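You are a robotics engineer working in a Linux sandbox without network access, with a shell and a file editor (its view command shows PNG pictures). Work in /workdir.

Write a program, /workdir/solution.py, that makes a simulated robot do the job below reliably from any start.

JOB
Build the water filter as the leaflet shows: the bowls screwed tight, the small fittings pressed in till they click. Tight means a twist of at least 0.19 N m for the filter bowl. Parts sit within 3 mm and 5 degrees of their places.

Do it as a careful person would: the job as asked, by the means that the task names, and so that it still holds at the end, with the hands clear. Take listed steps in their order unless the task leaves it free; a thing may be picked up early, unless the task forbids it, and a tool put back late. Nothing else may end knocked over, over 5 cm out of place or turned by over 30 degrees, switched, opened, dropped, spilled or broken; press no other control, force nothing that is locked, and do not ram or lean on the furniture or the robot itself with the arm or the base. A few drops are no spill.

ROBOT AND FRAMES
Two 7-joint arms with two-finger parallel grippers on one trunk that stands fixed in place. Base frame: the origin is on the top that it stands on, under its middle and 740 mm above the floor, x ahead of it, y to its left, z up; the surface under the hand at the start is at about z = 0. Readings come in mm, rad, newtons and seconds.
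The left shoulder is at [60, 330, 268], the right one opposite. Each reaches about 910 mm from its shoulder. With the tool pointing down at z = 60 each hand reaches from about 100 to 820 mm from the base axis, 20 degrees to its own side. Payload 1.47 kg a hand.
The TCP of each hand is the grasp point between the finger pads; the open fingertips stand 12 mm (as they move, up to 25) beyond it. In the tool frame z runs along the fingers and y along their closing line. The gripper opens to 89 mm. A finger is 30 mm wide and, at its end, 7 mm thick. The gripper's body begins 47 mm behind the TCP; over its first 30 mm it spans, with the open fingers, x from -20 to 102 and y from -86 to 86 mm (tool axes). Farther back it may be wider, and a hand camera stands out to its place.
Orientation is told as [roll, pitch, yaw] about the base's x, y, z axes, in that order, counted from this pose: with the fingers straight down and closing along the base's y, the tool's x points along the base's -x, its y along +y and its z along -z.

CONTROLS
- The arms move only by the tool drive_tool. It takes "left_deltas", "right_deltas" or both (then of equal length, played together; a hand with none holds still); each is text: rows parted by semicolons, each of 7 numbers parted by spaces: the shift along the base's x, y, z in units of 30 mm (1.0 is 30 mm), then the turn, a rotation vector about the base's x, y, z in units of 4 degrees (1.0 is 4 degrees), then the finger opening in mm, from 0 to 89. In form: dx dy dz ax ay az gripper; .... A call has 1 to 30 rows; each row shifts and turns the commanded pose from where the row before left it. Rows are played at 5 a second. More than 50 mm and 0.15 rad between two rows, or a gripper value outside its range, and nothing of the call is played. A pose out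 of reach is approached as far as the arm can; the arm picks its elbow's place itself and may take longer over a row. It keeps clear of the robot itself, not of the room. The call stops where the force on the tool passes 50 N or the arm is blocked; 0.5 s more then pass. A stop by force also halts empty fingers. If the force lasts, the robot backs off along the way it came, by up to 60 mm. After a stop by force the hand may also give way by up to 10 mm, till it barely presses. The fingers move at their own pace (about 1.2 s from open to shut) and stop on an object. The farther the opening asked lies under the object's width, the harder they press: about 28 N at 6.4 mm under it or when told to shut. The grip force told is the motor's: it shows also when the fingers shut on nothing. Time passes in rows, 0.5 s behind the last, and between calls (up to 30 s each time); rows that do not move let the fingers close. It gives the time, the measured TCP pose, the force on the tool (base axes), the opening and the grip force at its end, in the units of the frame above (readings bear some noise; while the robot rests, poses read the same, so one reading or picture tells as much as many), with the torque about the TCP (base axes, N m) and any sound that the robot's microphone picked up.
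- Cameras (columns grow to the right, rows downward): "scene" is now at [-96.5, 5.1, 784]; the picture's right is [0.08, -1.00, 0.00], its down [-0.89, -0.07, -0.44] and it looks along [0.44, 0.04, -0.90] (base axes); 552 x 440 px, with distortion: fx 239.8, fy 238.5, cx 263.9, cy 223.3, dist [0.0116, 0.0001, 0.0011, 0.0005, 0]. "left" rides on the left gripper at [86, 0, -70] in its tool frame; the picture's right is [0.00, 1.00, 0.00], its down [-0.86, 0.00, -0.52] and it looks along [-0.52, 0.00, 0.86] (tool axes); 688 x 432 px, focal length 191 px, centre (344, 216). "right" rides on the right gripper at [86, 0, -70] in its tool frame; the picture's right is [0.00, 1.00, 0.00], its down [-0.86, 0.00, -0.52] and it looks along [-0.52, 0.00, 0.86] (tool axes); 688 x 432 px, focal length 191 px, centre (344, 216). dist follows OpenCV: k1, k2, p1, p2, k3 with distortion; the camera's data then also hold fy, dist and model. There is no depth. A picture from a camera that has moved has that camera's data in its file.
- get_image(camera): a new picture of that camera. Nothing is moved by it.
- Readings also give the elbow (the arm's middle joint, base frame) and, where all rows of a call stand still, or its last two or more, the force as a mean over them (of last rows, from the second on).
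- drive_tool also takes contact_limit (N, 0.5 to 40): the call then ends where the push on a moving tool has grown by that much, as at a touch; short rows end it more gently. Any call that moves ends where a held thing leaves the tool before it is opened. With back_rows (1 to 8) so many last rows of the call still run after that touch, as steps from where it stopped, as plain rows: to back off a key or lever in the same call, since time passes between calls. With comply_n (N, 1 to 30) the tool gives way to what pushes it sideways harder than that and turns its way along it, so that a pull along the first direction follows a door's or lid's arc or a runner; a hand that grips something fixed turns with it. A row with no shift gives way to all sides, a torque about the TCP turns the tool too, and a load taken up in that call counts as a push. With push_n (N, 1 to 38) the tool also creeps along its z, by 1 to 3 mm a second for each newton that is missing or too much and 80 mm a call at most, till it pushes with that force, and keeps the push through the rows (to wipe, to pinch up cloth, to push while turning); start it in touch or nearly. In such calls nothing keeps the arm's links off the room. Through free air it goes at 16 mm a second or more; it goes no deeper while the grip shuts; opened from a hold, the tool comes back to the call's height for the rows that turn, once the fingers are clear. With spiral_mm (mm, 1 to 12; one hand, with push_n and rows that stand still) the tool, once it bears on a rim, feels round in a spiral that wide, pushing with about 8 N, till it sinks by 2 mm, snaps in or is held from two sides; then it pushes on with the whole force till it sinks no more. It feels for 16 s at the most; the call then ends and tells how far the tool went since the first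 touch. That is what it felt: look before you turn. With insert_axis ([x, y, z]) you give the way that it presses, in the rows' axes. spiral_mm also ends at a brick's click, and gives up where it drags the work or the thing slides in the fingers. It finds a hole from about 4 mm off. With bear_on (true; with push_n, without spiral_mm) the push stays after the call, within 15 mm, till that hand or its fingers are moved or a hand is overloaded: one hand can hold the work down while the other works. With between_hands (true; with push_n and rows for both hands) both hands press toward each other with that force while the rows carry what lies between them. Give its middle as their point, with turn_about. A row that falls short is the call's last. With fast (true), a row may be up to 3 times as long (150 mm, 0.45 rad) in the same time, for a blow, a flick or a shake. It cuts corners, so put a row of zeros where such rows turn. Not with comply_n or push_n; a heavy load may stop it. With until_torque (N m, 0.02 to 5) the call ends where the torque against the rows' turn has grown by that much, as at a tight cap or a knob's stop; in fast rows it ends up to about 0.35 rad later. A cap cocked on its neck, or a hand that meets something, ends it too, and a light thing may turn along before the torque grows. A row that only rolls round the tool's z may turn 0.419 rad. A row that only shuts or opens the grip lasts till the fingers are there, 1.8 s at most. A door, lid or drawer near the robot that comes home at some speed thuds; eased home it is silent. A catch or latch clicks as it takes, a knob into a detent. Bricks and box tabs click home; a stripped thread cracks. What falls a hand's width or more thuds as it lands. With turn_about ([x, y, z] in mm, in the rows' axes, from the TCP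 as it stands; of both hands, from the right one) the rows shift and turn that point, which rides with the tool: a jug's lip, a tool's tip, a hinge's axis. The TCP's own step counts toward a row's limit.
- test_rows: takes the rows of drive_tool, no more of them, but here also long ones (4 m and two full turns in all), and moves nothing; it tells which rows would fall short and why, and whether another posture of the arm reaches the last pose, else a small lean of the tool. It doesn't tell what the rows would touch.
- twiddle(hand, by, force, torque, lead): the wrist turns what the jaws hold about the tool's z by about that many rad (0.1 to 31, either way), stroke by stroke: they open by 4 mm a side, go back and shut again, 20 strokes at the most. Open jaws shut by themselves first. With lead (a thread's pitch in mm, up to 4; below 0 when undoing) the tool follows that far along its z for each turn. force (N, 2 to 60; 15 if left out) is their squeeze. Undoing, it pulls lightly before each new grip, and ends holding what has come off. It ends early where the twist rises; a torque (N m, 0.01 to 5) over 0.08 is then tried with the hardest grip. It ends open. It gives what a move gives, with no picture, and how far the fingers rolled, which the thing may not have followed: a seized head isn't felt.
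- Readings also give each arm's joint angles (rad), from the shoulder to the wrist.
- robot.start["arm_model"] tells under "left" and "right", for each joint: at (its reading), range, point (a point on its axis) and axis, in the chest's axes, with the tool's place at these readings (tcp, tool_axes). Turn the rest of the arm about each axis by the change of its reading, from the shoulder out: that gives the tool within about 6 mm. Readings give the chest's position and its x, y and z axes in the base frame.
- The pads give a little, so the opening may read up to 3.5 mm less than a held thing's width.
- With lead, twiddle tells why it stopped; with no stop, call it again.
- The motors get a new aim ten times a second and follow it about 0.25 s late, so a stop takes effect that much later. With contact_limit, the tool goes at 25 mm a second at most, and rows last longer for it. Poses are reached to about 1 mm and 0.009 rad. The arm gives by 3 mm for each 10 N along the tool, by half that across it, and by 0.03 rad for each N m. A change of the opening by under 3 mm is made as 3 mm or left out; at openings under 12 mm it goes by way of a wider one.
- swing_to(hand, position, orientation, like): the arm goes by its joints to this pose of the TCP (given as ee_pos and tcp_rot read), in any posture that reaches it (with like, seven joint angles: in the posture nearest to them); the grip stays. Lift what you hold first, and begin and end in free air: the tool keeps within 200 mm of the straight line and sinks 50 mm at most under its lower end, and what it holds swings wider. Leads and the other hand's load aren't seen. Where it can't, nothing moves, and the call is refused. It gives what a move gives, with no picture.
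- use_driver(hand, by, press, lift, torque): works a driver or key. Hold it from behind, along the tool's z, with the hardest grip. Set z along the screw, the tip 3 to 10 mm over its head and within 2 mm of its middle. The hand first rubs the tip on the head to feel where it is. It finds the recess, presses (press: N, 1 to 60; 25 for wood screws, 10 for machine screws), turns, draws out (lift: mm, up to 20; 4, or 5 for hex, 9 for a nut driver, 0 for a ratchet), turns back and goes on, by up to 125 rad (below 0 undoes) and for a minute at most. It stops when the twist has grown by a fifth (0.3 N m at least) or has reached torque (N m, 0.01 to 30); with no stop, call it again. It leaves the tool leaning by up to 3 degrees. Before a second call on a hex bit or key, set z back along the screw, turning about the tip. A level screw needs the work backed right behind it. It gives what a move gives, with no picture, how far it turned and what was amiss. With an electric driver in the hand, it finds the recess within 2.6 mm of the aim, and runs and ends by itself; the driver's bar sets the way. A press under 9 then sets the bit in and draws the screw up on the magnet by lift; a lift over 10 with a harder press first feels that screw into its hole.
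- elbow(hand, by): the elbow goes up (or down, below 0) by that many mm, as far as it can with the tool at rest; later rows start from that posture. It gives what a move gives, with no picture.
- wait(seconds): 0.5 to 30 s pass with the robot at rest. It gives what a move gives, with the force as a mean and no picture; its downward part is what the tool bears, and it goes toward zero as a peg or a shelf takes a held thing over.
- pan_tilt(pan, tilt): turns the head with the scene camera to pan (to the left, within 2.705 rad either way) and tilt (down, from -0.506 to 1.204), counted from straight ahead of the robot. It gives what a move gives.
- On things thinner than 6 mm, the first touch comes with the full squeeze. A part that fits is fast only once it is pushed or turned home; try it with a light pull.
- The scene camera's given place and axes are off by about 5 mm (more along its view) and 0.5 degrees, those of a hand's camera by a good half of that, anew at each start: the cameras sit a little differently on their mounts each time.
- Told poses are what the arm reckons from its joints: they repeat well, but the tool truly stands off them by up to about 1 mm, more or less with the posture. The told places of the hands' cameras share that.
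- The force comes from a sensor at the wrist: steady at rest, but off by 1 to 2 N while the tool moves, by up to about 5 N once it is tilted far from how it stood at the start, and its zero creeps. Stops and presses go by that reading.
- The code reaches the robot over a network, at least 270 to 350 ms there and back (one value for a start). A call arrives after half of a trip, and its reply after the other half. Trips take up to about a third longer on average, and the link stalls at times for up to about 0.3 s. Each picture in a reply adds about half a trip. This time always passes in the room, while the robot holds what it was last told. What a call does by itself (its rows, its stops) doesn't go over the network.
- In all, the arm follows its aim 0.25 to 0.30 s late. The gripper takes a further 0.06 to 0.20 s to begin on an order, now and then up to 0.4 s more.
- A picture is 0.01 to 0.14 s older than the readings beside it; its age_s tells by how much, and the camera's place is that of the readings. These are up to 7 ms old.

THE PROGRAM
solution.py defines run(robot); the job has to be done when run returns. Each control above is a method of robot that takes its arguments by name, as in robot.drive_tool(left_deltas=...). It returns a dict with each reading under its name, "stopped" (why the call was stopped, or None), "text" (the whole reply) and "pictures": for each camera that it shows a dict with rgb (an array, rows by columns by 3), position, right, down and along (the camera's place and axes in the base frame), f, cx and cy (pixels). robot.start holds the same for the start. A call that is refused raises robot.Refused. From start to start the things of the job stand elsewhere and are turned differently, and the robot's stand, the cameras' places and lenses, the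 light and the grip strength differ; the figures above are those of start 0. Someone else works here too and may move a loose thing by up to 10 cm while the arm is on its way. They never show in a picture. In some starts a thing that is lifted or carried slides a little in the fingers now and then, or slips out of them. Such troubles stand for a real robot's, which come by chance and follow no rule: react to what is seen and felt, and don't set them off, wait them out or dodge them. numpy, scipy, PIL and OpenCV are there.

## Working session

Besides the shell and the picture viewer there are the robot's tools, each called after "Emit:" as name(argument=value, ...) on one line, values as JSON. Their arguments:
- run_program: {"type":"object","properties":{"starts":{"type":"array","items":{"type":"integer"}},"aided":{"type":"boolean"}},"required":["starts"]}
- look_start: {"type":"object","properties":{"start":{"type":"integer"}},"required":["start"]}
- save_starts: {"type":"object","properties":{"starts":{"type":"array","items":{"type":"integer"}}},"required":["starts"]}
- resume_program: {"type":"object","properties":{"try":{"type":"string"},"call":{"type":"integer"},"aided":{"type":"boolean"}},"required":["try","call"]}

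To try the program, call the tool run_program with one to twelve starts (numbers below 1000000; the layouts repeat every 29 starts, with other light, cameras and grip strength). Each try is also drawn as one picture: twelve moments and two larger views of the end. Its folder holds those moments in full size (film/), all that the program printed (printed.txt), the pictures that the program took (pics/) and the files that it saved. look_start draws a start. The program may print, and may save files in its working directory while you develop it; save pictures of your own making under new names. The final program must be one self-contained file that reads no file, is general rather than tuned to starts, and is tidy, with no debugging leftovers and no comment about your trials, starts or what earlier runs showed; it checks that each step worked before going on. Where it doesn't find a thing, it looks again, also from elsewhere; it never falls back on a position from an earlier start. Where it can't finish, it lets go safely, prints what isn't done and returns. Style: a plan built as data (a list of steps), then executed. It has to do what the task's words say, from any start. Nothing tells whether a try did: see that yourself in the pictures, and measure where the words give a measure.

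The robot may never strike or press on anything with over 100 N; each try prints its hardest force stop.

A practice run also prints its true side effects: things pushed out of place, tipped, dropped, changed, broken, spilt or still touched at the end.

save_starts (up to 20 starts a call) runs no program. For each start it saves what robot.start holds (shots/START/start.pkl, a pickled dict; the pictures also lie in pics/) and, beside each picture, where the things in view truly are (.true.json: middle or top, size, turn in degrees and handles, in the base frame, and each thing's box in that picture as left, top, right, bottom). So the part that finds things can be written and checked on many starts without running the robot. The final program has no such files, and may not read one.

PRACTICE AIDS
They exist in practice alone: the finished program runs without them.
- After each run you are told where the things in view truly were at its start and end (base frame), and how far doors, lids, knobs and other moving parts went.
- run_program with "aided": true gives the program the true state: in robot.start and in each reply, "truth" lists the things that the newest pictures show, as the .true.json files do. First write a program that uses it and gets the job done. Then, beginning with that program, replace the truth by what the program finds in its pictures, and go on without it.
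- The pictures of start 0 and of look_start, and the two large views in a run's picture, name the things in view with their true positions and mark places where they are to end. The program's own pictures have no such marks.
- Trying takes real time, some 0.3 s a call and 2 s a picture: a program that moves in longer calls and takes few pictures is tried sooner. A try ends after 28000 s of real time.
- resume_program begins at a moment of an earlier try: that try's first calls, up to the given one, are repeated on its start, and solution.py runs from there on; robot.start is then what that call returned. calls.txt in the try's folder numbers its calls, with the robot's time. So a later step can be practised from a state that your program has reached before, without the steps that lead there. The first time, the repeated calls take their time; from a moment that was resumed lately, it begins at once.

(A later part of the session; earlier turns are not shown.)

Emit:
run_program(starts=[0,1,3,4,6,22], aided=true)

```text
start 0: the program ran to its end; ended at 1145 s after 515 calls; force stops 0; side effects: none; picture: runs/014_start0/film.png
truly, at the start (base frame, mm): white cartridge middle [126.0, -136.0, 17.0], turned -93.0 degrees; black cartridge middle [423.0, 385.0, 44.0], turned -19.0 degrees; orange cartridge middle [97.0, -211.0, 18.0], turned 145.0 degrees; filter bowl middle [339.0, 279.0, 36.0], turned 94.0 degrees; filter bowl middle [358.0, -55.0, 57.0], turned -90.0 degrees; filter bowl middle [497.0, -126.0, 29.0], turned 26.0 degrees; filter spout middle [403.0, 23.0, 76.0], turned 0.0 degrees; inlet elbow middle [269.0, 379.0, 16.0], turned 19.0 degrees; flush stopper middle [458.0, 449.0, 9.0], turned 102.0 degrees; flow knob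 middle [359.0, 95.0, 19.0], turned 31.0 degrees; water filter leaflet middle [592.0, 144.0, 133.0], turned -92.0 degrees; beige work board middle [308.0, 135.0, 12.0], turned -90.0 degrees; filter base middle [246.0, 135.0, 39.0], turned -90.0 degrees
truly, at the end (base frame, mm): white cartridge middle [247.0, 222.0, 88.0], turned -95.0 degrees; black cartridge middle [245.0, 137.0, 88.0], turned -25.0 degrees; orange cartridge middle [245.0, 53.0, 88.0], turned -180.0 degrees; filter bowl middle [246.0, 138.0, 89.0], turned 27.0 degrees; filter bowl middle [247.0, 223.0, 89.0], turned -90.0 degrees; filter bowl middle [245.0, 53.0, 89.0], turned -142.0 degrees; filter spout middle [243.0, -5.0, 109.0], turned -91.0 degrees; inlet elbow middle [259.0, 277.0, 62.0], turned -90.0 degrees; flush stopper middle [225.0, 277.0, 58.0], turned 25.0 degrees; flow knob middle [221.0, -5.0, 57.0], turned 21.0 degrees
Trying again: the left hand has lost what it held.
The filter is built.
[515] END t1145 cpu85 real2111

start 1: the program ran to its end; ended at 2771 s after 1200 calls; force stops 0; side effects: none; picture: runs/014_start1/film.png
truly, at the start (base frame, mm): white cartridge middle [250.0, -222.0, 44.0], turned -140.0 degrees; black cartridge middle [220.0, 240.0, 44.0], turned -48.0 degrees; orange cartridge middle [170.0, -350.0, 17.0], turned 170.0 degrees; filter bowl middle [403.0, 224.0, 36.0], turned -132.0 degrees; filter bowl middle [358.0, -155.0, 57.0], turned -90.0 degrees; filter bowl middle [306.0, -293.0, 36.0], turned -90.0 degrees; filter spout middle [403.0, -77.0, 76.0], turned 0.0 degrees; inlet elbow middle [323.0, 296.0, 16.0], turned 146.0 degrees; flush stopper middle [308.0, 364.0, 17.0], turned -166.0 degrees; flow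 knob middle [350.0, -22.0, 19.0], turned 144.0 degrees; filter base middle [246.0, 35.0, 39.0], turned -90.0 degrees; beige work board middle [308.0, 35.0, 12.0], turned -90.0 degrees; water filter leaflet middle [567.0, 134.0, 133.0], turned -88.0 degrees
truly, at the end (base frame, mm): white cartridge middle [246.0, 123.0, 88.0], turned -139.0 degrees; black cartridge middle [246.0, 38.0, 88.0], turned -46.0 degrees; orange cartridge middle [170.0, -350.0, 17.0], turned 170.0 degrees; filter bowl middle [403.0, 224.0, 36.0], turned -132.0 degrees; filter bowl middle [358.0, -155.0, 57.0], turned -90.0 degrees; filter bowl middle [306.0, -293.0, 36.0], turned -90.0 degrees; filter spout middle [402.0, -79.0, 76.0], turned 0.0 degrees; inlet elbow middle [323.0, 296.0, 16.0], turned 145.0 degrees; flush stopper middle [308.0, 364.0, 17.0], turned -166.0 degrees; flow knob middle [350.0, -22.0, 19.0], turned 144.0 degrees
Trying again: swing_to was refused: it found no way there; nothing moved.
Trying again: swing_to was refused: it found no way there; nothing moved.
Trying again: swing_to was refused: it found no way there; nothing moved.
Trying again: swing_to was refused: it found no way there; nothing moved.
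Trying again: swing_to was refused: it found no way there; nothing moved.
Trying again: swing_to was refused: it found no way there; nothing moved.
Trying again: swing_to was refused: it found no way there; nothing moved.
Trying again: swing_to was refused: it found no way there; nothing moved.
Trying again: swing_to was refused: it found no way there; nothing moved.
Trying again: swing_to was refused: it found no way there; nothing moved.
Trying again: swing_to was refused: it found no way there; nothing moved.
Trying again: swing_to was refused: it found no way there; nothing moved.
Trying again: swing_to was refused: it found no way there; nothing moved.
Trying again: swing_to was refused: it found no way there; nothing moved.
Trying again: swing_to was refused: it found no way there; nothing moved.
Trying again: swing_to was refused: it found no way there; nothing moved.
Trying again: swing_to was refused: it found no way there; nothing moved.
Trying again: swing_to was refused: it found no way there; nothing moved.
Trying again: swing_to was refused: it found no way there; nothing moved.
Trying again: swing_to was refused: it found no way there; nothing moved.
Trying again: swing_to was refused: it found no way there; nothing moved.
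Trying again: swing_to was refused: it found no way there; nothing moved.
Trying again: swing_to was refused: it found no way there; nothing moved.
Trying again: swing_to was refused: it found no way there; nothing moved.
Trying again: swing_to was refused: it found no way there; nothing moved.
Trying again: swing_to was refused: it found no way there; nothing moved.
Trying again: swing_to was refused: it found no way there; nothing moved.
Trying again: swing_to was refused: it found no way there; nothing moved.
Not done: orange cartridge, middle bowl, left bowl, right bowl, flush stopper, inlet elbow, flow knob, spout.
[1200] END t2771 cpu578 real3780

start 3: the program ran to its end; ended at 3046 s after 1375 calls; force stops 0; side effects: none; picture: runs/014_start3/film.png
truly, at the start (base frame, mm): white cartridge middle [135.0, -147.0, 18.0], turned 96.0 degrees; black cartridge middle [139.0, 410.0, 17.0], turned -107.0 degrees; orange cartridge middle [306.0, -179.0, 44.0], turned 136.0 degrees; filter bowl middle [406.0, 329.0, 36.0], turned -28.0 degrees; filter bowl middle [404.0, -77.0, 36.0], turned 140.0 degrees; filter bowl middle [421.0, -191.0, 37.0], turned -90.0 degrees; filter spout middle [403.0, 23.0, 76.0], turned 0.0 degrees; inlet elbow middle [251.0, 379.0, 16.0], turned 31.0 degrees; flush stopper middle [123.0, 494.0, 10.0], turned 149.0 degrees; flow knob middle [343.0, 53.0, 19.0], turned 90.0 degrees; filter base middle [246.0, 135.0, 39.0], turned -90.0 degrees; beige work board middle [308.0, 135.0, 12.0], turned -90.0 degrees; water filter leaflet middle [595.0, 71.0, 133.0], turned -88.0 degrees
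truly, at the end (base frame, mm): white cartridge middle [135.0, -147.0, 18.0], turned 96.0 degrees; black cartridge middle [139.0, 410.0, 17.0], turned -107.0 degrees; orange cartridge middle [306.0, -179.0, 44.0], turned 136.0 degrees; filter bowl middle [406.0, 329.0, 36.0], turned -28.0 degrees; filter bowl middle [404.0, -77.0, 36.0], turned 140.0 degrees; filter bowl middle [421.0, -191.0, 37.0], turned -90.0 degrees; filter spout middle [403.0, 23.0, 76.0], turned 0.0 degrees; inlet elbow middle [251.0, 379.0, 16.0], turned 31.0 degrees; flush stopper middle [123.0, 494.0, 10.0], turned 149.0 degrees; flow knob middle [343.0, 53.0, 19.0], turned 90.0 degrees
Trying again: the left hand did not arrive.
Trying again: the left hand did not arrive.
Trying again: the left hand did not arrive.
Trying again: the left hand did not arrive.
Trying again: the left hand did not arrive.
Trying again: the left hand did not arrive.
Trying again: the left hand did not arrive.
Trying again: the left hand did not arrive.
Trying again: the left hand did not arrive.
Trying again: the left hand did not arrive.
Trying again: the left hand did not arrive.
Trying again: the left hand did not arrive.
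Trying again: the left hand did not arrive.
Trying again: the left hand did not arrive.
Trying again: the left hand did not arrive.
Trying again: the left hand did not arrive.
Trying again: the left hand did not arrive.
Trying again: the left hand did not arrive.
Trying again: the left hand did not arrive.
Trying again: the left hand did not arrive.
Trying again: the left hand did not arrive.
Trying again: the left hand did not arrive.
Trying again: the left hand did not arrive.
Trying again: the left hand did not arrive.
Trying again: the left hand did not arrive.
Trying again: the left hand did not arrive.
Trying again: the left hand did not arrive.
Trying again: the left hand did not arrive.
Trying again: the left hand did not arrive.
Trying again: the left hand did not arrive.
Not done: black cartridge, white cartridge, orange cartridge, middle bowl, left bowl, right bowl, flush stopper, inlet elbow, flow knob, spout.
[1375] END t3046 cpu531 real3895

start 4: the program ran to its end; ended at 2282 s after 1015 calls; force stops 0; side effects: none; picture: runs/014_start4/film.png
truly, at the start (base frame, mm): white cartridge middle [127.0, -158.0, 17.0], turned -97.0 degrees; black cartridge middle [187.0, 308.0, 44.0], turned 179.0 degrees; orange cartridge middle [226.0, -277.0, 44.0], turned -170.0 degrees; filter bowl middle [354.0, 255.0, 36.0], turned 12.0 degrees; filter bowl middle [346.0, 98.0, 36.0], turned -83.0 degrees; filter bowl middle [344.0, -276.0, 36.0], turned -90.0 degrees; filter spout middle [403.0, -77.0, 76.0], turned 0.0 degrees; inlet elbow middle [451.0, 319.0, 13.0], turned -30.0 degrees; flush stopper middle [340.0, 359.0, 18.0], turned 60.0 degrees; flow knob middle [428.0, 33.0, 19.0], turned 82.0 degrees; water filter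 leaflet middle [586.0, 17.0, 133.0], turned -86.0 degrees; beige work board middle [308.0, 35.0, 12.0], turned -90.0 degrees; filter base middle [246.0, 35.0, 39.0], turned -90.0 degrees
truly, at the end (base frame, mm): white cartridge middle [247.0, 122.0, 88.0], turned -119.0 degrees; black cartridge middle [247.0, 38.0, 88.0], turned 176.0 degrees; orange cartridge middle [247.0, -48.0, 88.0], turned -179.0 degrees; filter bowl middle [247.0, 123.0, 89.0], turned 22.0 degrees; filter bowl middle [247.0, 38.0, 89.0], turned 3.0 degrees; filter bowl middle [247.0, -47.0, 89.0], turned -48.0 degrees; filter spout middle [335.0, 471.0, 9.0], turned 74.0 degrees; inlet elbow middle [259.0, 177.0, 62.0], turned -89.0 degrees; flush stopper middle [225.0, 177.0, 58.0], turned 26.0 degrees; flow knob middle [223.0, -105.0, 57.0], turned 96.0 degrees
Trying again: the flush stopper sits in the fingers so that they would not fit in.
Trying again: the spout does not go in.
Trying again: the spout is not where it was.
Trying again: the spout is not where it was.
Trying again: the spout is not where it was.
Trying again: the spout is not where it was.
Trying again: the spout is not where it was.
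Trying again: the spout is not where it was.
Trying again: the spout is not where it was.
Trying again: the spout is not where it was.
Not done: spout.
[1015] END t2281 cpu295 real3806

start 6: the program ran to its end; ended at 2469 s after 1098 calls; force stops 0; side effects: none; picture: runs/014_start6/film.png
truly, at the start (base frame, mm): white cartridge middle [124.0, -127.0, 17.0], turned -86.0 degrees; black cartridge middle [198.0, 317.0, 44.0], turned 47.0 degrees; orange cartridge middle [229.0, -300.0, 17.0], turned -3.0 degrees; filter bowl middle [405.0, 90.0, 36.0], turned 0.0 degrees; filter bowl middle [380.0, 182.0, 36.0], turned -116.0 degrees; filter bowl middle [290.0, -295.0, 31.0], turned 30.0 degrees; filter spout middle [403.0, -27.0, 76.0], turned 0.0 degrees; inlet elbow middle [460.0, 324.0, 8.0], turned 159.0 degrees; flush stopper middle [402.0, 374.0, 18.0], turned -123.0 degrees; flow knob middle [327.0, -47.0, 19.0], turned -21.0 degrees; water filter leaflet middle [553.0, 85.0, 133.0], turned -90.0 degrees; filter base middle [246.0, 85.0, 39.0], turned -90.0 degrees; beige work board middle [308.0, 85.0, 12.0], turned -90.0 degrees
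truly, at the end (base frame, mm): white cartridge middle [244.0, 172.0, 88.0], turned -47.0 degrees; black cartridge middle [244.0, 87.0, 88.0], turned 45.0 degrees; orange cartridge middle [244.0, 2.0, 88.0], turned 3.0 degrees; filter bowl middle [243.0, 172.0, 89.0], turned -170.0 degrees; filter bowl middle [244.0, 87.0, 89.0], turned 12.0 degrees; filter bowl middle [244.0, 2.0, 89.0], turned 79.0 degrees; filter spout middle [238.0, -12.0, 106.0], turned -154.0 degrees; inlet elbow middle [255.0, 226.0, 62.0], turned -90.0 degrees; flush stopper middle [221.0, 226.0, 58.0], turned 22.0 degrees; flow knob middle [221.0, -56.0, 57.0], turned -15.0 degrees
Trying again: the bowl is not where it was.
Trying again: the fingers met something above the bowl.
Trying again: the fingers met something above the bowl.
Trying again: the fingers met something above the bowl.
Trying again: the spout does not go in.
Trying again: the spout is not where it was.
Trying again: the spout is not where it was.
Trying again: the spout is not where it was.
Trying again: the spout does not go in.
The filter is built.
[1098] END t2469 cpu290 real3904

start 22: the program ran to its end; ended at 1789 s after 790 calls; force stops 0; side effects: none; picture: runs/014_start22/film.png
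truly, at the start (base frame, mm): white cartridge middle [75.0, -98.0, 17.0], turned 0.0 degrees; black cartridge middle [274.0, 214.0, 44.0], turned -5.0 degrees; orange cartridge middle [240.0, -337.0, 44.0], turned 173.0 degrees; filter bowl middle [346.0, 138.0, 36.0], turned 145.0 degrees; filter bowl middle [307.0, 55.0, 36.0], turned -94.0 degrees; filter bowl middle [176.0, -301.0, 36.0], turned -90.0 degrees; filter spout middle [353.0, -127.0, 76.0], turned 0.0 degrees; inlet elbow middle [308.0, 260.0, 30.0], turned -90.0 degrees; flush stopper middle [322.0, 376.0, 10.0], turned 91.0 degrees; flow knob middle [291.0, -134.0, 19.0], turned -118.0 degrees; water filter leaflet middle [532.0, 35.0, 133.0], turned -83.0 degrees; beige work board middle [258.0, -15.0, 12.0], turned -90.0 degrees; filter base middle [196.0, -15.0, 39.0], turned -90.0 degrees
truly, at the end (base frame, mm): white cartridge middle [196.0, 73.0, 88.0], turned 149.0 degrees; black cartridge middle [194.0, -11.0, 88.0], turned -4.0 degrees; orange cartridge middle [193.0, -97.0, 88.0], turned 173.0 degrees; filter bowl middle [196.0, 73.0, 89.0], turned 56.0 degrees; filter bowl middle [194.0, -12.0, 89.0], turned 6.0 degrees; filter bowl middle [193.0, -97.0, 89.0], turned -30.0 degrees; filter spout middle [392.0, -179.0, 17.0], turned -130.0 degrees; inlet elbow middle [208.0, 127.0, 62.0], turned -91.0 degrees; flush stopper middle [174.0, 128.0, 58.0], turned 3.0 degrees; flow knob middle [168.0, -154.0, 57.0], turned -62.0 degrees; beige work board middle [258.0, -15.0, 12.0], turned -90.0 degrees; water filter leaflet middle [532.0, 35.0, 133.0], turned -83.0 degrees; filter base middle [194.0, -15.0, 39.0], turned -91.0 degrees
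Trying again: swing_to was refused: it found no way there; nothing moved.
Trying again: swing_to was refused: it found no way there; nothing moved.
Trying again: swing_to was refused: it found no way there; nothing moved.
Trying again: swing_to was refused: it found no way there; nothing moved.
Trying again: the fingers met something above the bowl.
Trying again: swing_to was refused: it found no way there; nothing moved.
Trying again: the spout does not go in.
Trying again: no free way for the left arm.
Trying again: no free way for the left arm.
Trying again: no free way for the left arm.
Trying again: no free way for the left arm.
Trying again: no free way for the left arm.
Trying again: no free way for the left arm.
Trying again: no free way for the left arm.
Trying again: no free way for the left arm.
Not done: spout.
[790] END t1789 cpu210 real3126
```

```bash
cd /workdir; cat runs/014_start0/brief.txt | cut -c1-200
```

```text
[35] SURVEY 8 base [245.9 135.6   8. ] leaflet True | bowl err[ 0.1  1.2 -0.1] tilt90/90 | bowl err[ 0.3  0.1 -1.1] tilt90/90 | bowl err[-0.   0.4 -0.4] tilt0/0 | orange err[-0.3  0.4 -0.6] tilt90/90 
[35] MOVE black cartridge right 30>30@-120 cam up w 35.0 [424. 386.   8.] -> [246. 139.  52.] final t68 cpu32
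[40]   recheck  0.97/99 [-0.4  0.2  0.3][ 0.3 -0.3  2.1] err[0.7 0.8 0.4] tilt0/0
[40]   round bowl 0.83/131 [ 1.   0.5 -0. ][0.3 0.  0.9] err[ 1.1  1.6 -0.1] tilt90/90
[40]   round flush stopper 0.81/60 [-0.7 -0.5  0.2][ 0.1 -0.5  0.6] err[-1.1 -0.2  0. ] tilt91/90
[40]   round inlet elbow 0.00/0 [0. 0. 0.][0. 0. 0.] err[ 0.5  0.7 -0.3] tilt90/90
[43]   recheck  0.97/114 [0.  0.  0.4][ 0.2 -0.2  1.5] err[0.7 0.8 0.5] tilt0/0
[46]   grip gap 34.3 off [0.  0.2 1.3] F [ 1.1 -1.3  0.1]
[50]   in_hand 0.89/58 [-0.2  0.1  0.2][0.  1.1 0. ] err[ 1.  -0.  -0.8] tilt1/0
[50]   sight 0.80/632 [ 0.5 -0.5 -0.3][-0.   0.   0.1]
[53]   in_hand 0.82/41 [0.3 0.1 0.1][-0.   0.6 -0. ] err[ 0.5  0.6 -0.5] tilt1/1
[53]   sight 0.79/683 [ 0.4 -0.  -0.2][-0.  0.  0.]
[55]   down [0.6 0.8 0.5] F [ 1.6 -1.1  0.4] gap 34.3 []
[60]   confirm  0.91/55 [ 2.7 -0.   3.7][-0.4 -3.2 -0. ] err[2.7 0.5 3.8] tilt3/0
[60] MOVE white cartridge right 52>38@-150 cam up w 35.0 [  89. -134.   17.] -> [246. 224.  52.] final t142 cpu34
[65]   recheck  0.91/94 [ 0.  -1.  -0.1][0.  0.2 0. ] err[-0.6 -0.7  0.2] tilt90/90
[65]   round bowl 0.00/0 [0. 0. 0.][0. 0. 0.] err[-0.   0.4 -0.4] tilt0/0
[65]   round orange cartridge 0.94/84 [-0.1 -0.8  0.3][-0.4  0.3 -0.2] err[-0.5 -0.4 -0.4] tilt90/90
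[68]   recheck  0.84/114 [-0.   0.2 -0.1][-0.   0.   0.1] err[-0.5 -0.4  0.3] tilt90/90
[71]   grip gap 33.9 off [-0.3  1.   0.3] F [0.9 1.6 0.6]
[75]   in_hand 0.26/79 0.83/123 [ 0.6 -0.1  0.4][-0.   0.1  0. ] err[ 0.1 -0.3 -0.4] tilt0/180
[75]   sight 0.80/535 [-0.3 -0.2 -0.1][-0. -0. -0.]
[78]   in_hand 0.43/107 0.83/100 [ 0.1  0.1 -0. ][-0.   0.2  0. ] err[-0.  -0.6 -0.6] tilt0/180
[78]   sight 0.70/809 [ 0.3  0.1 -0.6][ 0.  -0.   0.1]
[80]   down [-0.  -0.3 11.7] F [-1.6 -2.9  0.3] gap 33.9 []
[81]   spiral [-0.5 -0.1 -0.8] F [  7.7 -13.8  11.4] gap 33.9 []
[86]   confirm  0.77/74 [-0.9 -2.   0.8][ 0.5 -1.4  0. ] err[-1.7 -1.4  0.9] tilt1/180
[86] MOVE orange cartridge left 38>52@-120 cam up w 35.0 [  76. -240.   17.] -> [246.  54.  52.] final t206 cpu37
[98]   recheck  0.97/96 [-0.  -1.3 -0.1][ 0.2 -0.1 -0.4] err[-0.4 -1.  -0.7] tilt90/90
[101]   recheck  0.98/118 [ 0.4 -0.1  0.2][ 0.5 -0.4  0.1] err[-0.  -1.1 -0.4] tilt91/90
[104]   grip gap 33.5 off [ 0.4  0.3 -0.5] F [-0.6  0.2 -0.5]
[108]   in_hand 0.96/102 [ 0.5 -0.  -0.5][-0.1  0.1  0.1] err[-0.1  0.3 -1.3] tilt0/180
[108]   sight 0.77/1289 [ 0.3 -0.9 -0.8][ 0.   0.  -0.1]
[111]   in_hand 0.95/103 [ 0.2 -0.  -0.1][-0.   0.2  0.1] err[-0.2 -0.7 -0.6] tilt0/180
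[111]   sight 0.71/1454 [ 0.3 -0.7 -0.8][ 0.   0.  -0.1]
[113]   down [-0.1 -0.6  0.1] F [ 3.3 -0.4  0.7] gap 33.5 []
[118]   confirm  0.95/98 [-0.1 -1.1 -0.7][ 1.1 -0.7 -0. ] err[-0.5 -0.5 -0.6] tilt1/180
[118] MOVE bowl left 33>60@-0 cam up w 56.0 [336. 329.  36.] -> [246. 139.  48.] final t268 cpu40
[123]   recheck  0.96/262 [-1.   0.3  0.1][-0.1 -0.  -0.1] err[-0.9  1.5 -1. ] tilt90/90
[123]   round flush stopper 0.81/40 [0.2 0.2 0.1][-0.1  0.3  0.9] err[-0.2  0.5 -0.1] tilt90/90
[123]   round inlet elbow 0.89/80 [-0.8  0.3 -0.1][-0.2 -0.2 -1. ] err[-0.2  1.  -0.4] tilt90/90
[126]   recheck  0.94/316 [ 0.3 -0.2  0. ][-0.1 -0.  -0.1] err[-0.7  1.2 -1. ] tilt90/90
[129]   grip gap 56.2 off [ 0.1 -0.4 -0.7] F [-0.5  0.5 -0.7]
[133]   in_hand 0.56/407 0.92/409 [ 1.6 -0.   0.3][-0.   0.6  0.1] err[ 0.6  0.6 -1.1] tilt1/0
[133]   sight 0.74/326 [ 0.6 -1.2 -0.8][-0.1 -0.  -0.2]
[136]   in_hand 0.59/407 0.91/407 [-0.1  0.   0.1][-0.  -0.   0.1] err[ 0.4  0.3 -1.2] tilt0/1
[136]   sight 0.67/565 [ 1.1 -1.2 -0.7][-0.1  0.  -0. ]
[139]   down [ 0.7  0.6 -0.4] F [ 0.   1.2 -2. ] gap 56.2 []
[153]   top  0.77/230 [-1.6 -0.1  0.6][0.4 0.3 0. ] err[-0.9  0.1 -1. ] tilt0/0
[162]   stroke 5.5 False [246.9 137.  146.4] F [ 0.6 -0.2  3.6] M 0.02
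[169]   stroke 11.0 False [246.6 136.6 142.7] F [ 0.1 -0.1  3.9] M 0.03
[176]   stroke 16.5 False [246.8 136.1 139.3] F [-0.1 -2.   6.2] M 0.03
[183]   stroke 18.3 True [246.  138.4 135.4] F [-0.1 -0.2  0.4] M -0.05
[188]   confirm  0.78/243 [0.7 0.6 0.6][ 1.3 -0.2 -0. ] err[0.6 1.1 0.2] tilt1/0
[188] MOVE bowl right 0>0@-95 cam up w 56.0 [358. -55.   8.] -> [246. 224.  48.] final t440 cpu42
[192]   recheck  0.92/243 [ 0.6 -0.8  0. ][-0.1  0.   0. ] err[ 0.6 -0.4 -0.4] tilt0/0
[192]   round bowl 0.92/138 [ 0.2 -0.   0.3][0.2 0.1 0.1] err[ 0.5  0.  -0.8] tilt90/90
[192]   round flow knob 0.61/15 [ 0.3 -1.6 -0.1][ 0.2 -0.2 -0. ] err[ 0.1 -1.1 -0.1] tilt0/0
[192]   round spout 0.38/235 [-0.4 -0.9 -0.1][-0.2 -1.3  1.6] err[ 1.5  3.  -0.9] tilt4/8
[195]   recheck  0.91/294 [ 0.3  0.  -0.2][-0.1  0.1  0. ] err[ 0.9 -0.4 -0.6] tilt0/0
[198]   grip gap 56.2 off [-0.5  0.2 -0.3] F [ 0.1 -0.1  0.5]
[202]   in_hand 0.56/428 0.62/432 0.79/405 [-0.   0.   6.6][ 0.  -0.2  0. ] err[ 1.4 -0.2 -0.9] tilt0/0
[202]   sight 0.77/595 [ 1.1 -1.5 -0.1][-0.   0.  -0.1]
[205]   in_hand 0.80/404 [-0.1  0.   0.1][-0. -0. -0.] err[ 0.3  0.2 -1.1] tilt0/0
[205]   sight 0.68/629 [ 1.  -1.3 -0.3][ 0.   0.  -0.1]
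[208]   down [ 0.7  0.1 -0.5] F [0.  0.  0.5] gap 56.6 []
[215]   top  0.73/230 [0.5 0.1 0.7][ 0.  -0.8  0. ] err[ 1.4 -0.7 -0.5] tilt1/0
[224]   stroke 5.8 False [247.2 223.5 146.3] F [ 0.2 -2.1  3.2] M 0.04
[231]   stroke 11.5 False [247.4 223.7 142.1] F [-0.6 -1.6  3.9] M 0.04
[238]   stroke 17.3 True [247.3 223.6 137.5] F [-0.2  0.5  0.8] M 0.05
[245]   stroke 17.7 True [247.5 223.3 137.5] F [0.  0.3 0.1] M -0.11
[250]   confirm  0.77/239 [ 0.5 -1.4  0.2][-0.6  0.3 -0. ] err[-0.3 -0.8 -0.2] tilt1/0
[250] MOVE bowl right 38>52@-45 cam up w 56.0 [476. -82.  28.] -> [246.  54.  48.] final t591 cpu44
[255]   recheck  0.88/162 [0.2 0.6 0.2][0.1 0.  0. ] err[ 0.4  0.7 -0.9] tilt90/90
[255]   round flow knob 0.00/0 [ 0.  0. -0.][ 0. -0.  0.] err[-0.2  0.5 -0. ] tilt0/0
[255]   round spout 0.62/164 [-1.5 -1.7 -0.2][ 0.6 -1.6  2.1] err[ 0.4  2.1 -1.1] tilt5/8
[258]   recheck  0.90/236 [-0.1  0.2  0.2][-0.4 -0.2  0.1] err[ 0.3  0.9 -0.9] tilt90/90
[261]   grip gap 55.8 off [ 0.1 -0.4 -0.7] F [ 1.8 -0.4  0.5]
[266]   in_hand 0.83/283 [ 0.5 -0.1 -0.4][-0.   0.2  0. ] err[ 0.4 -0.1 -0.9] tilt0/0
[266]   sight 0.83/473 [ 0.9 -1.  -0.2][-0.  0.  0.]
[269]   in_hand 0.82/277 [ 0.  -0.  -0.1][-0.   0.1  0. ] err[ 0.2 -0.6 -1. ] tilt0/0
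[269]   sight 0.78/637 [ 1.3 -1.6  0. ][-0.   0.   0.1]
[272]   down [-0.2 -0.  -0.8] F [1.7 0.2 0.8] gap 55.8 []
[280]   top  0.74/230 [0.9 0.4 0.9][-0.2 -0.4  0. ] err[ 1.6 -0.6 -0.3] tilt0/0
[289]   stroke 5.6 False [247.   53.6 147.2] F [-1.1  0.8  3.9] M 0.03
[296]   stroke 11.2 False [246.9  53.2 142.9] F [-1.1 -2.6  5.3] M 0.01
[303]   stroke 16.8 False [246.9  52.8 139.4] F [-1.2 -2.2  5.7] M 0.03
[310]   stroke 18.6 True [247.   52.1 136. ] F [-0.3  0.   0.2] M -0.3
[315]   confirm  0.73/244 [1.  0.  0.4][ 0.6 -0.3 -0. ] err[-0.3  0.6 -0. ] tilt1/0
[315] MOVE flush stopper left 38>52@15 cam up w 18.5 [474. 452.   9.] -> [224. 278.  42.] final t745 cpu47
[325]   recheck  0.79/69 [ 0.2 -0.2  0.2][ 0.1 -0.6  0.5] err[-0.2  0.1  0. ] tilt91/90
[325]   round inlet elbow 0.00/0 [0. 0. 0.][0. 0. 0.] err[ 0.5  0.7 -0.3] tilt90/90
[328]   recheck  0.78/82 [ 0.2 -0.2  0.2][ 0.1 -0.5  0.1] err[-0.  -0.   0.1] tilt91/90
[331]   grip gap 18.7 off [-0.8  1.1  0.4] F [ 2.6 -1.4  1.1]
[335]   in_hand 0.89/92 [-0.2 -0.   0.3][ 0.  -0.5 -0. ] err[0.1 0.2 0.4] tilt1/1
[335]   sight 0.77/883 [ 1.7 -1.2  0.2][-0.1 -0.  -0.2]
[338]   in_hand 0.79/93 [-0.  -0.   0.1][ 0.   0.1 -0. ] err[-0.5  0.4 -0.4] tilt0/1
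[338]   sight 0.73/634 [ 0.6 -1.3 -0.3][-0.1  0.  -0.1]
[340]   down [0.2 0.3 1.6] F [-0.4  0.8 -0.4] gap 18.7 []
[341]   press [ 0.4  0.3 -4.7] F [-0.4  0.9 -0.3] gap 18.7 ['snap']
[346]   confirm  0.92/68 [ 2.9 -0.5  0.4][ 0.4  0.9 -0.1] err[2.2 0.1 0.7] tilt1/0
[346] MOVE inlet elbow left 15>15@-150 cam up w 39.0 [291. 388.  16.] -> [ 316. -113.   16.] via t805 cpu56
[355]   recheck  0.90/105 [-0.5 -0.6 -0. ][ 0.1 -0.1 -0.7] err[ 0.1  0.  -0.3] tilt90/90
[358]   recheck  0.95/124 [ 0.  -0.2 -0.1][ 0.1 -0.3 -0.2] err[ 0.1 -0.2 -0.4] tilt90/90
[361]   grip gap 40.2 off [ 0.1 -0.9  0. ] F [-0.2 -0.3  0.6]
[363] TROUBLE the left hand has lost what it held
[401] SURVEY 8 base [246.7 135.4   8. ] leaflet True | flow k err[0.2 0.6 0. ] tilt0/0 | inlet  err[-0.3  0.9 -0.3] tilt90/90 | spout err[ 0.3  0.7 -1.8] tilt8/8
[401] MOVE inlet elbow right 38>52@-45 cam low w 35.5 [330. 184.  16.] -> [249. 422.  10.] via t910 cpu79
[405]   recheck  0.93/108 [ 0.4 -0.8  0.1][-0.6 -0.1 -1.2] err[ 0.1  0.1 -0.2] tilt90/90
[405]   round flow knob 0.90/76 [ 0.8 -0.2  0.5][-0.1  0.9 -0. ] err[0.9 0.4 0.5] tilt1/0
[405]   round spout 0.00/0 [0. 0. 0.][0. 0. 0.] err[ 0.3  0.7 -1.8] tilt8/8
[408]   recheck  0.91/106 [-0.3 -0.1  0.1][-2.2  0.4 -0.2] err[-0.3  0.1 -0.2] tilt89/90
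[411]   grip gap 35.9 off [ 0.2 -0.3 -0.3] F [1.7 0.1 0.6]
[416]   in_hand 0.93/112 [3.9 0.1 2.1][ 0.   0.2 -0. ] err[0.2 0.9 0.9] tilt0/2
[416]   sight 0.96/92 [-0.6  0.2  0.1][-0. -0. -0.]
[419]   in_hand 0.90/112 [-0.3 -0.   0.3][ 0.  -0.1 -0. ] err[-0.  -0.1  0.2] tilt0/2
[419]   sight 0.96/107 [-0.7 -0.2 -0.5][-0.  0.  0.]
[421]   down [-0.1 -0.  12.2] F [ 2.2 -0.9  0. ] gap 35.9 []
[422]   spiral [ 0.4 -1.5  0.8] F [ 2.4 -0.3  1.4] gap 35.9 []
[427]   recheck  0.94/68 [-0.5  0.5 -0.1][0.6 0.5 1. ] err[-0.8  0.6  1. ] tilt3/0
[427] MOVE inlet elbow left 44>45@-0 cam low w 15.5 [246. 422.  10.] -> [269. 277.  42.] final t980 cpu80
[436]   recheck  0.92/75 [ 0.8 -0.7  0. ][-2.1 -0.9  0.5] err[-0.2  0.1 -0.5] tilt1/0
[439]   recheck  0.84/73 [0.3 0.6 0. ][-0.2  0.3 -1. ] err[ 0.1  0.7 -0.3] tilt0/0
[442]   grip gap 16.0 off [0.  0.5 0.2] F [-0.4  0.2 -0.5]
[446]   in_hand 0.69/95 0.80/90 [-0.   0.1  0.3][ 0.   0.2 -0. ] err[ 0.7  0.3 -0.4] tilt0/0
[446]   sight 0.77/688 [ 0.3 -0.7 -0.2][-0.  -0.  -0.1]
[449]   in_hand 0.89/82 [-0.2  0.   0.4][ 0.   0.1 -0. ] err[ 0.3  0.  -0.7] tilt0/0
[449]   sight 0.73/642 [ 0.2 -0.7 -0.1][-0.1  0.  -0.1]
[451]   down [0.5 0.2 0.8] F [-1.1  0.5 -0.1] gap 16.0 []
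[452]   press [ 0.3  0.  -2.5] F [-0.3  0.3 -5.2] gap 16.0 ['snap']
[457]   confirm  0.92/81 [ 1.  -0.9  0.4][-0.6  0.3  0.2] err[ 1.4 -0.6  0.5] tilt1/0
[457] MOVE flow knob left 0>0@-92 cam up w 25.5 [359.  96.   8.] -> [224.  -5.  46.] final t1033 cpu82
[462]   recheck  0.93/42 [ 0.1 -0.4 -0.1][ 0.2 -0.4  0. ] err[ 0.2  0.2 -0.1] tilt0/0
[462]   round spout 0.58/284 [-0.2 -0.5  0.2][ 0.5 -0.1 -2. ] err[ 0.1  0.2 -1.6] tilt8/8
[465]   recheck  0.95/63 [ 0.4 -0.9 -0. ][ 0.1 -0.9 -5.8] err[ 0.6 -0.7 -0. ] tilt1/0
[468]   grip gap 25.7 off [-0.3  0.   0.1] F [-0.4 -0.7  1.1]
[472]   in_hand 0.91/74 [ 0.1 -0.   0.1][ 0.  -0.5  0. ] err[-0.1 -0.5 -0.1] tilt1/0
[472]   sight 0.81/285 [ 0.5 -0.4 -0. ][ 0.  0. -0.]
[475]   in_hand 0.91/74 [-0.1  0.1  0.2][-0.  -0.8 -0. ] err[-0.6 -0.4 -0.3] tilt1/1
[475]   sight 0.65/297 [ 0.1 -0.7 -0.2][-0.  0. -0.]
[477]   down [-0.1 -0.7 11.1] F [-0.7 -0.5  1.1] gap 25.7 []
[478]   spiral [-2.2 -0.7  1.5] F [-1.4 -0.2  1.8] gap 25.7 []
[479]   press [-3.7 -1.9 -5.9] F [-1.6 -4.4 -4. ] gap 25.7 ['snap']
[484]   confirm  0.93/42 [-3.3 -0.3 -0.9][ 0.1 -0.3 -0. ] err[-0.2  0.1 -1. ] tilt0/0
[484] MOVE spout left 8>0@-92 cam low w 9.5 [403.  51.  11.] -> [268.  -5.  42.] final t1088 cpu84
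[488]   recheck  0.78/162 [-1.4 -0.1  0. ][ 0.5  0.5 -1.1] err[-1.1  0.6 -1.8] tilt8/8
[491]   recheck  0.80/171 [ 0.4  0.6 -0.2][ 1.2  0.3 -0.7] err[-0.2  1.5 -3.3] tilt9/8
[494]   grip gap 10.1 off [ 0.3 -0.4  0.1] F [-0.1 -0.3  0.6]
[498]   in_hand 0.63/220 [ 1.2  0.  -1.3][-0.   1.3  0. ] err[ 1.2  0.9 -3.2] tilt1/3
[498]   sight 0.67/487 [-0.3 -0.2 -0.1][ 0.  -0.  -0.2]
[501]   in_hand 0.78/216 [ 0.4 -0.1 -1.8][0. 1. 0.] err[ 0.7  0.  -1.5] tilt1/2
[501]   sight 0.73/529 [-0.7 -0.4 -0.1][-0.  -0.  -0.2]
[503]   down [ 0.7 -0.4  1.6] F [ 0.  -0.6  1.2] gap 10.1 []
[504]   press [-0.8 -0.3  0.3] F [-2.9 -0.1  1.7] gap 10.1 ['snap']
[509]   confirm  0.70/140 [ 1.7 -0.2 -1.1][ 0.1  0.1 -0.1] err[ 3.4  0.1 -1.9] tilt0/0
[515] END t1145 cpu85 real2111
```

```bash
cd /workdir && for s in 1 22; do grep -B3 REFUSED runs/014_start$s/log.txt | head -8 | cut -c1-220; done; echo; grep -m1 -B4 -A3 TROUBLE runs/014_start3/log.txt | cut -c1-420; grep -m1 MOVE runs/014_start3/log.txt; sed -n '/^17[0-9] /,/^184 /p' runs/014_start0/log.txt | cut -c1-330 | head -18
```

```text
94 t209 drive_tool left  rows1 g89.0 p[245.9 122.8 191.4] r[ -0.1 -14.7 135. ] F[ 0.1 -0.1 -0.3] M[0.0, 0.01, -0.02] gap88.8/0.0 
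95 t211 swing_to left  p[204.9 -98.2 200.9] r[ 29.3  13.1 107.3] F[-0.1 -0.3 -0.4] M[0.0, 0.03, -0.03] gap88.8/0.1 dq0.02 
96 t213 swing_to left  p[ 193.8 -260.   186.5] r[27.7 44.1 98.7] F[ 0.3  0.  -0.2] M[-0.04, 0.07, -0.04] gap88.8/0.1 dq0.04 
97 swing_to REFUSED it found no way there; nothing moved
--
142 t311 swing_to left  p[604.8 135.1 713.3] r[-56.4  60.9  75.2] F[1.2 0.3 1. ] M[0.13, 0.19, -0.18] gap88.8/0.0 dq0.03 
143 t313 swing_to left  p[598.4 -66.2 581.7] r[-47.4  76.9  62.8] F[1.3 0.2 0.9] M[0.16, 0.13, -0.21] gap88.8/0.1 dq0.02 
144 t315 swing_to left  p[ 445.9 -280.7  348.4] r[ 1.7 73.4 96.2] F[1.3 0.  0.5] M[0.1, 0.12, -0.2] gap88.8/0.0 dq0.03 
263 t604 swing_to left  p[467.6 -35.5 329.1] r[ 21.1   8.3 162.8] F[-1.8  0.2  0.2] M[-0.03, -0.23, 0.09] gap88.7/0.1 dq0.01 
264 t605 swing_to left  p[ 391.1 -169.   300.1] r[ 35.5  18.7 139.4] F[-2.4 -0.1  0.4] M[0.0, -0.27, 0.22] gap88.7/0.1 dq0.01 
265 t608 swing_to left  p[ 291.  -265.4  217.2] r[ 36.1  29.9 120.6] F[-1.8  0.  -0.3] M[-0.06, -0.18, 0.21] gap88.7/0.1 dq0.01 
266 swing_to REFUSED it found no way there; nothing moved
--
309 t701 swing_to left  p[367.5 317.6 809.9] r[  92.9   65.7 -101.4] F[-0.5  2.4 -1.7] M[0.08, -0.37, -0.33] gap88.7/0.0 dq0.06 
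310 t704 swing_to left  p[543.8 201.7 665.8] r[  69.4   60.1 -151. ] F[-1.9  3.  -1.5] M[-0.13, -0.3, -0.12] gap88.7/0.1 dq0.02 
311 t706 swing_to left  p[ 513.2 -117.9  409.3] r[ 40.7  51.7 151.7] F[-2.6  1.5 -0.8] M[-0.17, -0.25, 0.31] gap88.7/0.2 dq0.09 

#### [42]   round bowl 0.00/0 [0. 0. 0.][0. 0. 0.] err[ 0.3  0.2 -0.1] tilt90/90
#### [42]   round flush stopper 0.89/34 [-2.1 -0.8  0. ][ 0.1 -0.  -0.2] err[-1.2  0.3 -1.1] tilt90/90
#### [42]   round inlet elbow 0.91/53 [-2.  -0.3 -0.1][-0.2 -0.2 -0.4] err[-1.3  0.2 -0.4] tilt90/90
43 t115 drive_tool left  rows28 g51.0 p[162.9 402.3  98.2] r[  0.6  38.4 -17. ] F[0.2 0.1 0.6] M[-0.07, -0.05, 0.02] gap50.7/0.1 left hand out of reach, approached as far as the arm can: row 25 (row 25: the arm would meet the robot's body; short by 7.0 mm and 0.0 rad)
#### [43] TROUBLE the left hand did not arrive
44 t116 drive_tool left  rows1 g89.0 p[162.8 402.3  98.2] r[  0.6  38.3 -17. ] F[0.1 0.2 0.6] M[-0.07, -0.07, 0.02] gap88.8/0.0 
45 t118 swing_to left  p[202.2 488.9 150.2] r[ 2.3 33.3 17.5] F[0.  0.5 0.2] M[-0.09, -0.02, 0.04] gap88.8/0.1 dq0.02 
46 t120 swing_to left  p[168.5 611.9 200.7] r[-0.8 25.9 48.2] F[-0.3  0.2 -0.3] M[-0.05, -0.02, 0.03] gap88.8/0.0 dq0.07 
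#### [34] MOVE black cartridge left 38>52@-120 cam up w 35.0 [105. 421.  17.] -> [246. 138.  52.] final t64 cpu34
170 t390 drive_tool right  rows1 g69.0 p[245.8 136.6 140.6] r[ 0.4  0.  87.5] F[ 0.  -0.2  0.2] M[0.04, 0.0, 0.0] gap68.6/0.1 
171 t395 drive_tool right  rows20 g69.0 p[245.9 137.  140.2] r[ 0.3 -0.3 48.3] F[-0.1  0.3  0.4] M[-0.01, -0.03, 0.01] gap68.6/0.0 
172 t396 wait  {'seconds': 0.5} 
173 t398 drive_tool right  rows1 g48.0 p[246.  136.8 141.4] r[ 0.3 -0.3 48.1] F[-0.6 -1.1  2.7] M[0.0, 0.01, 0.0] gap56.6/27.2 
174 t399 drive_tool right  rows1 g48.0 p[246.  136.8 141.4] r[ 0.3 -0.3 48.1] F[-0.5 -1.2  2.8] M[0.02, 0.02, 0.0] gap56.6/27.7 
175 t409 drive_tool right {'until_torque': 0.08} rows30 g48.0 p[247.9 137.1 139.7] r[  0.3  -0.1 167.4] F[1.9 2.8 3.2] M[-0.07, 0.04, 0.04] gap56.6/27.8 
176 t412 drive_tool right {'until_torque': 0.08} rows10 g48.0 p[246.8 136.1 139.3] r[ 0.3 -0.1 87.2] F[-0.1 -2.   6.2] M[-0.03, 0.03, 0.03] gap56.6/28.1 
#### [176]   stroke 16.5 False [246.8 136.1 139.3] F [-0.1 -2.   6.2] M 0.03
177 t413 drive_tool right  rows1 g69.0 p[246.8 136.  139.3] r[ 0.3 -0.1 87.2] F[0.  0.  0.2] M[0.01, -0.01, -0.01] gap68.2/0.0 
178 t418 drive_tool right  rows20 g69.0 p[245.9 136.5 136. ] r[ 0.3 -0.2 48.4] F[ 0.  -0.1  0.3] M[0.02, 0.0, -0.01] gap68.2/0.0 
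179 t420 wait  {'seconds': 0.5} 
180 t421 drive_tool right  rows1 g48.0 p[245.8 136.6 136.2] r[ 0.4 -0.2 48.2] F[-0.4  0.1  0.7] M[0.05, 0.01, 0.0] gap56.6/23.0 
181 t422 drive_tool right  rows1 g48.0 p[245.9 136.6 136.2] r[ 0.4 -0.2 48.2] F[-0.4  0.3  0.7] M[0.05, 0.02, 0.0] gap56.6/22.9 
182 t427 drive_tool right {'until_torque': 0.08} rows30 g48.0 p[245.8 138.2 135.5] r[  0.4  -0.2 -47.1] F[-0.6  0.6  0.2] M[0.0, 0.0, -0.14] gap56.6/23.1 stopped in row 13 (right hand): the torque grew by the amount asked; the commanded pose is now the measured one
183 t434 drive_tool right {'until_torque': np.float64(0.26)} rows30 g48.0 p[246.  138.4 135.4] r[  0.4  -0.2 -57.1] F[-0.1 -0.2  0.4] M[0.02, 0.0, -0.05] gap56.6/23.5 stopped in row 17 (right hand): the torque grew by the amount asked; the commanded pose is now the measured one
#### [183]   stroke 18.3 True [246.  138.4 135.4] F [-0.1 -0.2  0.4] M -0.05
184 t435 drive_tool right  rows1 g69.0 p[246.  138.4 135.4] r[  0.4  -0.2 -57.1] F[-0.1 -0.2  0.3] M[0.03, -0.02, 0.0] gap68.6/0.1 
```

```bash
cd /workdir && for s in 1 3 22; do grep MOVE runs/014_start$s/brief.txt | cut -c1-100 | awk '{$1="";print}' | sed 's/ t[0-9]*.*//' | sort | uniq -c | sort -rn | head -14; echo; done; grep -h "out of reach" runs/014_start*/log.txt | sed 's/F\[.*gap/gap/' | cut -c1-230 | awk '{$1="";$2="";print}' | sort | uniq | cut -c1-200 | head -24
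```

```text
      9  MOVE orange cartridge left 38>52@-90 cam low w 35.0 [ 164. -386. 17.] -> [247. -47. 52.] fi
      4  MOVE orange cartridge left 52>38@-105 cam up w 35.0 [ 164. -386. 17.] -> [247. -47. 52.] fi
      2  MOVE orange cartridge left 60>30@-105 cam up w 35.0 [ 164. -386. 17.] -> [247. -47. 52.] fi
      2  MOVE orange cartridge left 52>38@-105 cam up w 35.0 [ 164. -386. 17.] -> [247. -48. 52.] fi
      2  MOVE orange cartridge left 38>52@-90 cam low w 35.0 [ 164. -386. 17.] -> [247. -48. 52.] fi
      1  MOVE white cartridge left 15>15@-45 cam low w 35.0 [ 251. -223. 8.] -> [247. 123. 52.] fina
      1  MOVE orange cartridge left 52>38@-105 cam up w 35.0 [ 164. -386. 17.] -> [247. -47. 52.] fin
      1  MOVE orange cartridge left 52>38@-105 cam up w 35.0 [ 164. -386. 17.] -> [246. -48. 52.] f
      1  MOVE orange cartridge left 52>38@-105 cam up w 35.0 [ 164. -386. 17.] -> [246. -47. 52.] fi
      1  MOVE orange cartridge left 52>38@-105 cam up w 35.0 [ 164. -386. 17.] -> [246. -47. 52.] f
      1  MOVE orange cartridge left 45>45@30 cam up w 35.0 [ 164. -386. 17.] -> [247. -47. 52.] fina
      1  MOVE orange cartridge left 38>52@-90 cam low w 35.0 [ 164. -386. 17.] -> [247. -48. 52.] f
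      1  MOVE orange cartridge left 38>52@-90 cam low w 35.0 [ 164. -386. 17.] -> [247. -47. 52.] f
      1  MOVE orange cartridge left 38>52@-90 cam low w 35.0 [ 164. -386. 17.] -> [246. -48. 52.] fi

      9  MOVE black cartridge left 38>52@-120 cam up w 35.0 [105. 421. 17.] -> [246. 138. 52.] final
      6  MOVE black cartridge left 38>52@-120 cam up w 35.0 [105. 422. 17.] -> [246. 138. 52.] final
      4  MOVE black cartridge left 38>52@-120 cam up w 35.0 [105. 421. 17.] -> [246. 138. 51.] final
      4  MOVE black cartridge left 38>52@-120 cam low w 35.0 [105. 422. 17.] -> [246. 138. 52.] final
      4  MOVE black cartridge left 38>52@-120 cam low w 35.0 [105. 421. 17.] -> [246. 138. 52.] final
      2  MOVE black cartridge left 38>52@-120 cam low w 35.0 [105. 421. 17.] -> [246. 138. 51.] fina
      1  MOVE black cartridge left 38>52@-120 cam low w 35.0 [105. 422. 17.] -> [246. 138. 52.] fina

      1  MOVE white cartridge right 30>60@150 cam up w 35.0 [ 38. -97. 17.] -> [196. 73. 52.] final
      1  MOVE spout left 7>0@-88 cam low w 9.5 [353. -98. 9.] -> [ 218. -154. 42.] final
      1  MOVE spout left 34>60@90 cam low w 9.5 [ 345. -112. 19.] -> [ 353. -100. 10.] via
      1  MOVE spout left 2>0@-94 cam up w 9.5 [ 354. -104. 9.] -> [ 213. -155. 42.] final
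      1  MOVE orange cartridge left 15>15@45 cam low w 35.0 [ 240. -336. 8.] -> [195. -97. 52.] fina
      1  MOVE inlet elbow left 31>30@-0 cam up w 15.5 [318. 262. 10.] -> [219. 128. 42.] final
      1  MOVE flush stopper left 52>38@30 cam up w 18.5 [307. 376. 9.] -> [175. 128. 42.] final
      1  MOVE flow knob left 15>15@-90 cam low w 25.5 [ 291. -133. 8.] -> [ 174. -154. 46.] final
      1  MOVE bowl right 33>60@-30 cam up w 56.0 [ 169. -348. 36.] -> [196. -96. 48.] final
      1  MOVE bowl right 30>60@45 cam up w 56.0 [306. 166. 36.] -> [196. 73. 48.] final
      1  MOVE bowl right 30>60@-0 cam up w 56.0 [304. 6. 36.] -> [196. -12. 48.] final
      1  MOVE bowl left 47>45@-45 cam up w 56.0 [ 169. -348. 36.] -> [196. -96. 48.] final
      1  MOVE bowl left 41>52@-30 cam up w 56.0 [ 169. -349. 36.] -> [196. -96. 48.] final
      1  MOVE bowl left 40>52@-30 cam up w 56.0 [ 170. -349. 36.] -> [196. -96. 48.] final

  drive_tool left rows26 g47.0 p[170.7 398.2 94.9] r[ -3.7 -38. 164.4] gap46.6/0.0 left hand out of reach, approached as far as the arm can: row 24 (row 24: the arm would meet the robot's body; short 
  drive_tool left rows26 g47.0 p[170.9 398.7 94.2] r[ -2.1 -38. 163.5] gap47.4/0.0 left hand out of reach, approached as far as the arm can: row 24 (row 24: the arm would meet the robot's body; short 
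  drive_tool left rows26 g47.0 p[171. 398.2 94. ] r[ -2.4 -38.2 163.9] gap47.4/0.2 left hand out of reach, approached as far as the arm can: row 24 (row 24: the arm would meet the robot's body; short 
  drive_tool left rows26 g47.0 p[171.1 398.8 92.8] r[ -1.3 -37.9 163.2] gap47.4/0.2 left hand out of reach, approached as far as the arm can: row 24 (row 24: the arm would meet the robot's body; short
  drive_tool left rows26 g47.0 p[171.2 399.4 92.3] r[ -0.6 -38. 162.8] gap47.4/0.1 left hand out of reach, approached as far as the arm can: row 24 (row 24: the arm would meet the robot's body; short 
  drive_tool left rows26 g47.0 p[171.7 400.3 91.7] r[ -1.4 -38.3 163.4] gap47.4/0.1 left hand out of reach, approached as far as the arm can: row 24 (row 24: the arm would meet the robot's body; short
  drive_tool left rows26 g51.0 p[170.9 398.3 92.8] r[ -0.7 -37.8 162.5] gap50.7/0.0 left hand out of reach, approached as far as the arm can: row 24 (row 24: the arm would meet the robot's body; short
  drive_tool left rows26 g51.0 p[171.1 401. 89.6] r[ 0.4 -38. 162. ] gap50.7/0.1 left hand out of reach, approached as far as the arm can: row 24 (row 24: the arm would meet the robot's body; short by
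  drive_tool left rows26 g51.0 p[171.3 398.7 92.6] r[ -1.7 -38.1 163.3] gap50.7/0.1 left hand out of reach, approached as far as the arm can: row 24 (row 24: the arm would meet the robot's body; short
  drive_tool left rows26 g51.0 p[171.4 400.5 89.6] r[ 1.2 -38. 161.9] gap50.7/0.1 left hand out of reach, approached as far as the arm can: row 24 (row 24: the arm would meet the robot's body; short b
  drive_tool left rows26 g51.0 p[172. 400.2 88.4] r[ 1.9 -38.2 161.3] gap50.7/0.0 left hand out of reach, approached as far as the arm can: row 25 (row 25: the arm would meet the robot's body; short b
  drive_tool left rows28 g51.0 p[162. 402.6 99.2] r[ -0.1 38.2 -17.3] gap50.7/0.0 left hand out of reach, approached as far as the arm can: row 25 (row 25: the arm would meet the robot's body; short b
  drive_tool left rows28 g51.0 p[162. 402.8 98.3] r[ -0.2 38.2 -17.6] gap50.7/0.1 left hand out of reach, approached as far as the arm can: row 25 (row 25: the arm would meet the robot's body; short b
  drive_tool left rows28 g51.0 p[162.2 403.2 97.7] r[ 0. 38.1 -17.4] gap50.7/0.1 left hand out of reach, approached as far as the arm can: row 25 (row 25: the arm would meet the robot's body; short by
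  drive_tool left rows28 g51.0 p[162.3 402.7 98.1] r[ -0.7 38. -18.3] gap50.7/0.0 left hand out of reach, approached as far as the arm can: row 25 (row 25: the arm would meet the robot's body; short b
  drive_tool left rows28 g51.0 p[162.7 403.1 98.3] r[ -0.2 38.1 -17.8] gap50.7/0.0 left hand out of reach, approached as far as the arm can: row 25 (row 25: the arm would meet the robot's body; short 
  drive_tool left rows28 g51.0 p[162.9 402.3 98.2] r[ 0.6 38.4 -17. ] gap50.7/0.1 left hand out of reach, approached as far as the arm can: row 25 (row 25: the arm would meet the robot's body; short b
  drive_tool left rows28 g51.0 p[163. 402.2 98.2] r[ -0.4 38. -17.8] gap50.7/0.1 left hand out of reach, approached as far as the arm can: row 25 (row 25: the arm would meet the robot's body; short by
  drive_tool left rows28 g51.0 p[163. 402.3 97.6] r[ -0.6 38.1 -17.6] gap50.7/0.0 left hand out of reach, approached as far as the arm can: row 25 (row 25: the arm would meet the robot's body; short b
  drive_tool left rows28 g51.0 p[163.3 401.5 98.7] r[ 0.3 37.7 -17.1] gap50.7/0.1 left hand out of reach, approached as far as the arm can: row 25 (row 25: the arm would meet the robot's body; short b
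  drive_tool left rows28 g51.0 p[163.3 402. 97.6] r[ -0.1 38.1 -17.8] gap50.7/0.1 left hand out of reach, approached as far as the arm can: row 25 (row 25: the arm would meet the robot's body; short b
  drive_tool left rows28 g51.0 p[163.5 402.7 97.4] r[ -0.9 38. -18.1] gap50.7/0.1 left hand out of reach, approached as far as the arm can: row 25 (row 25: the arm would meet the robot's body; short b
  drive_tool left rows28 g51.0 p[164. 402.6 96.1] r[ -0.2 38.1 -17.7] gap50.7/0.1 left hand out of reach, approached as far as the arm can: row 26 (row 26: the arm would meet the robot's body; short b
  drive_tool left rows28 g51.0 p[164. 402.9 96.5] r[ 0. 38.2 -17.1] gap50.7/0.1 left hand out of reach, approached as far as the arm can: row 26 (row 26: the arm would meet the robot's body; short by 
```

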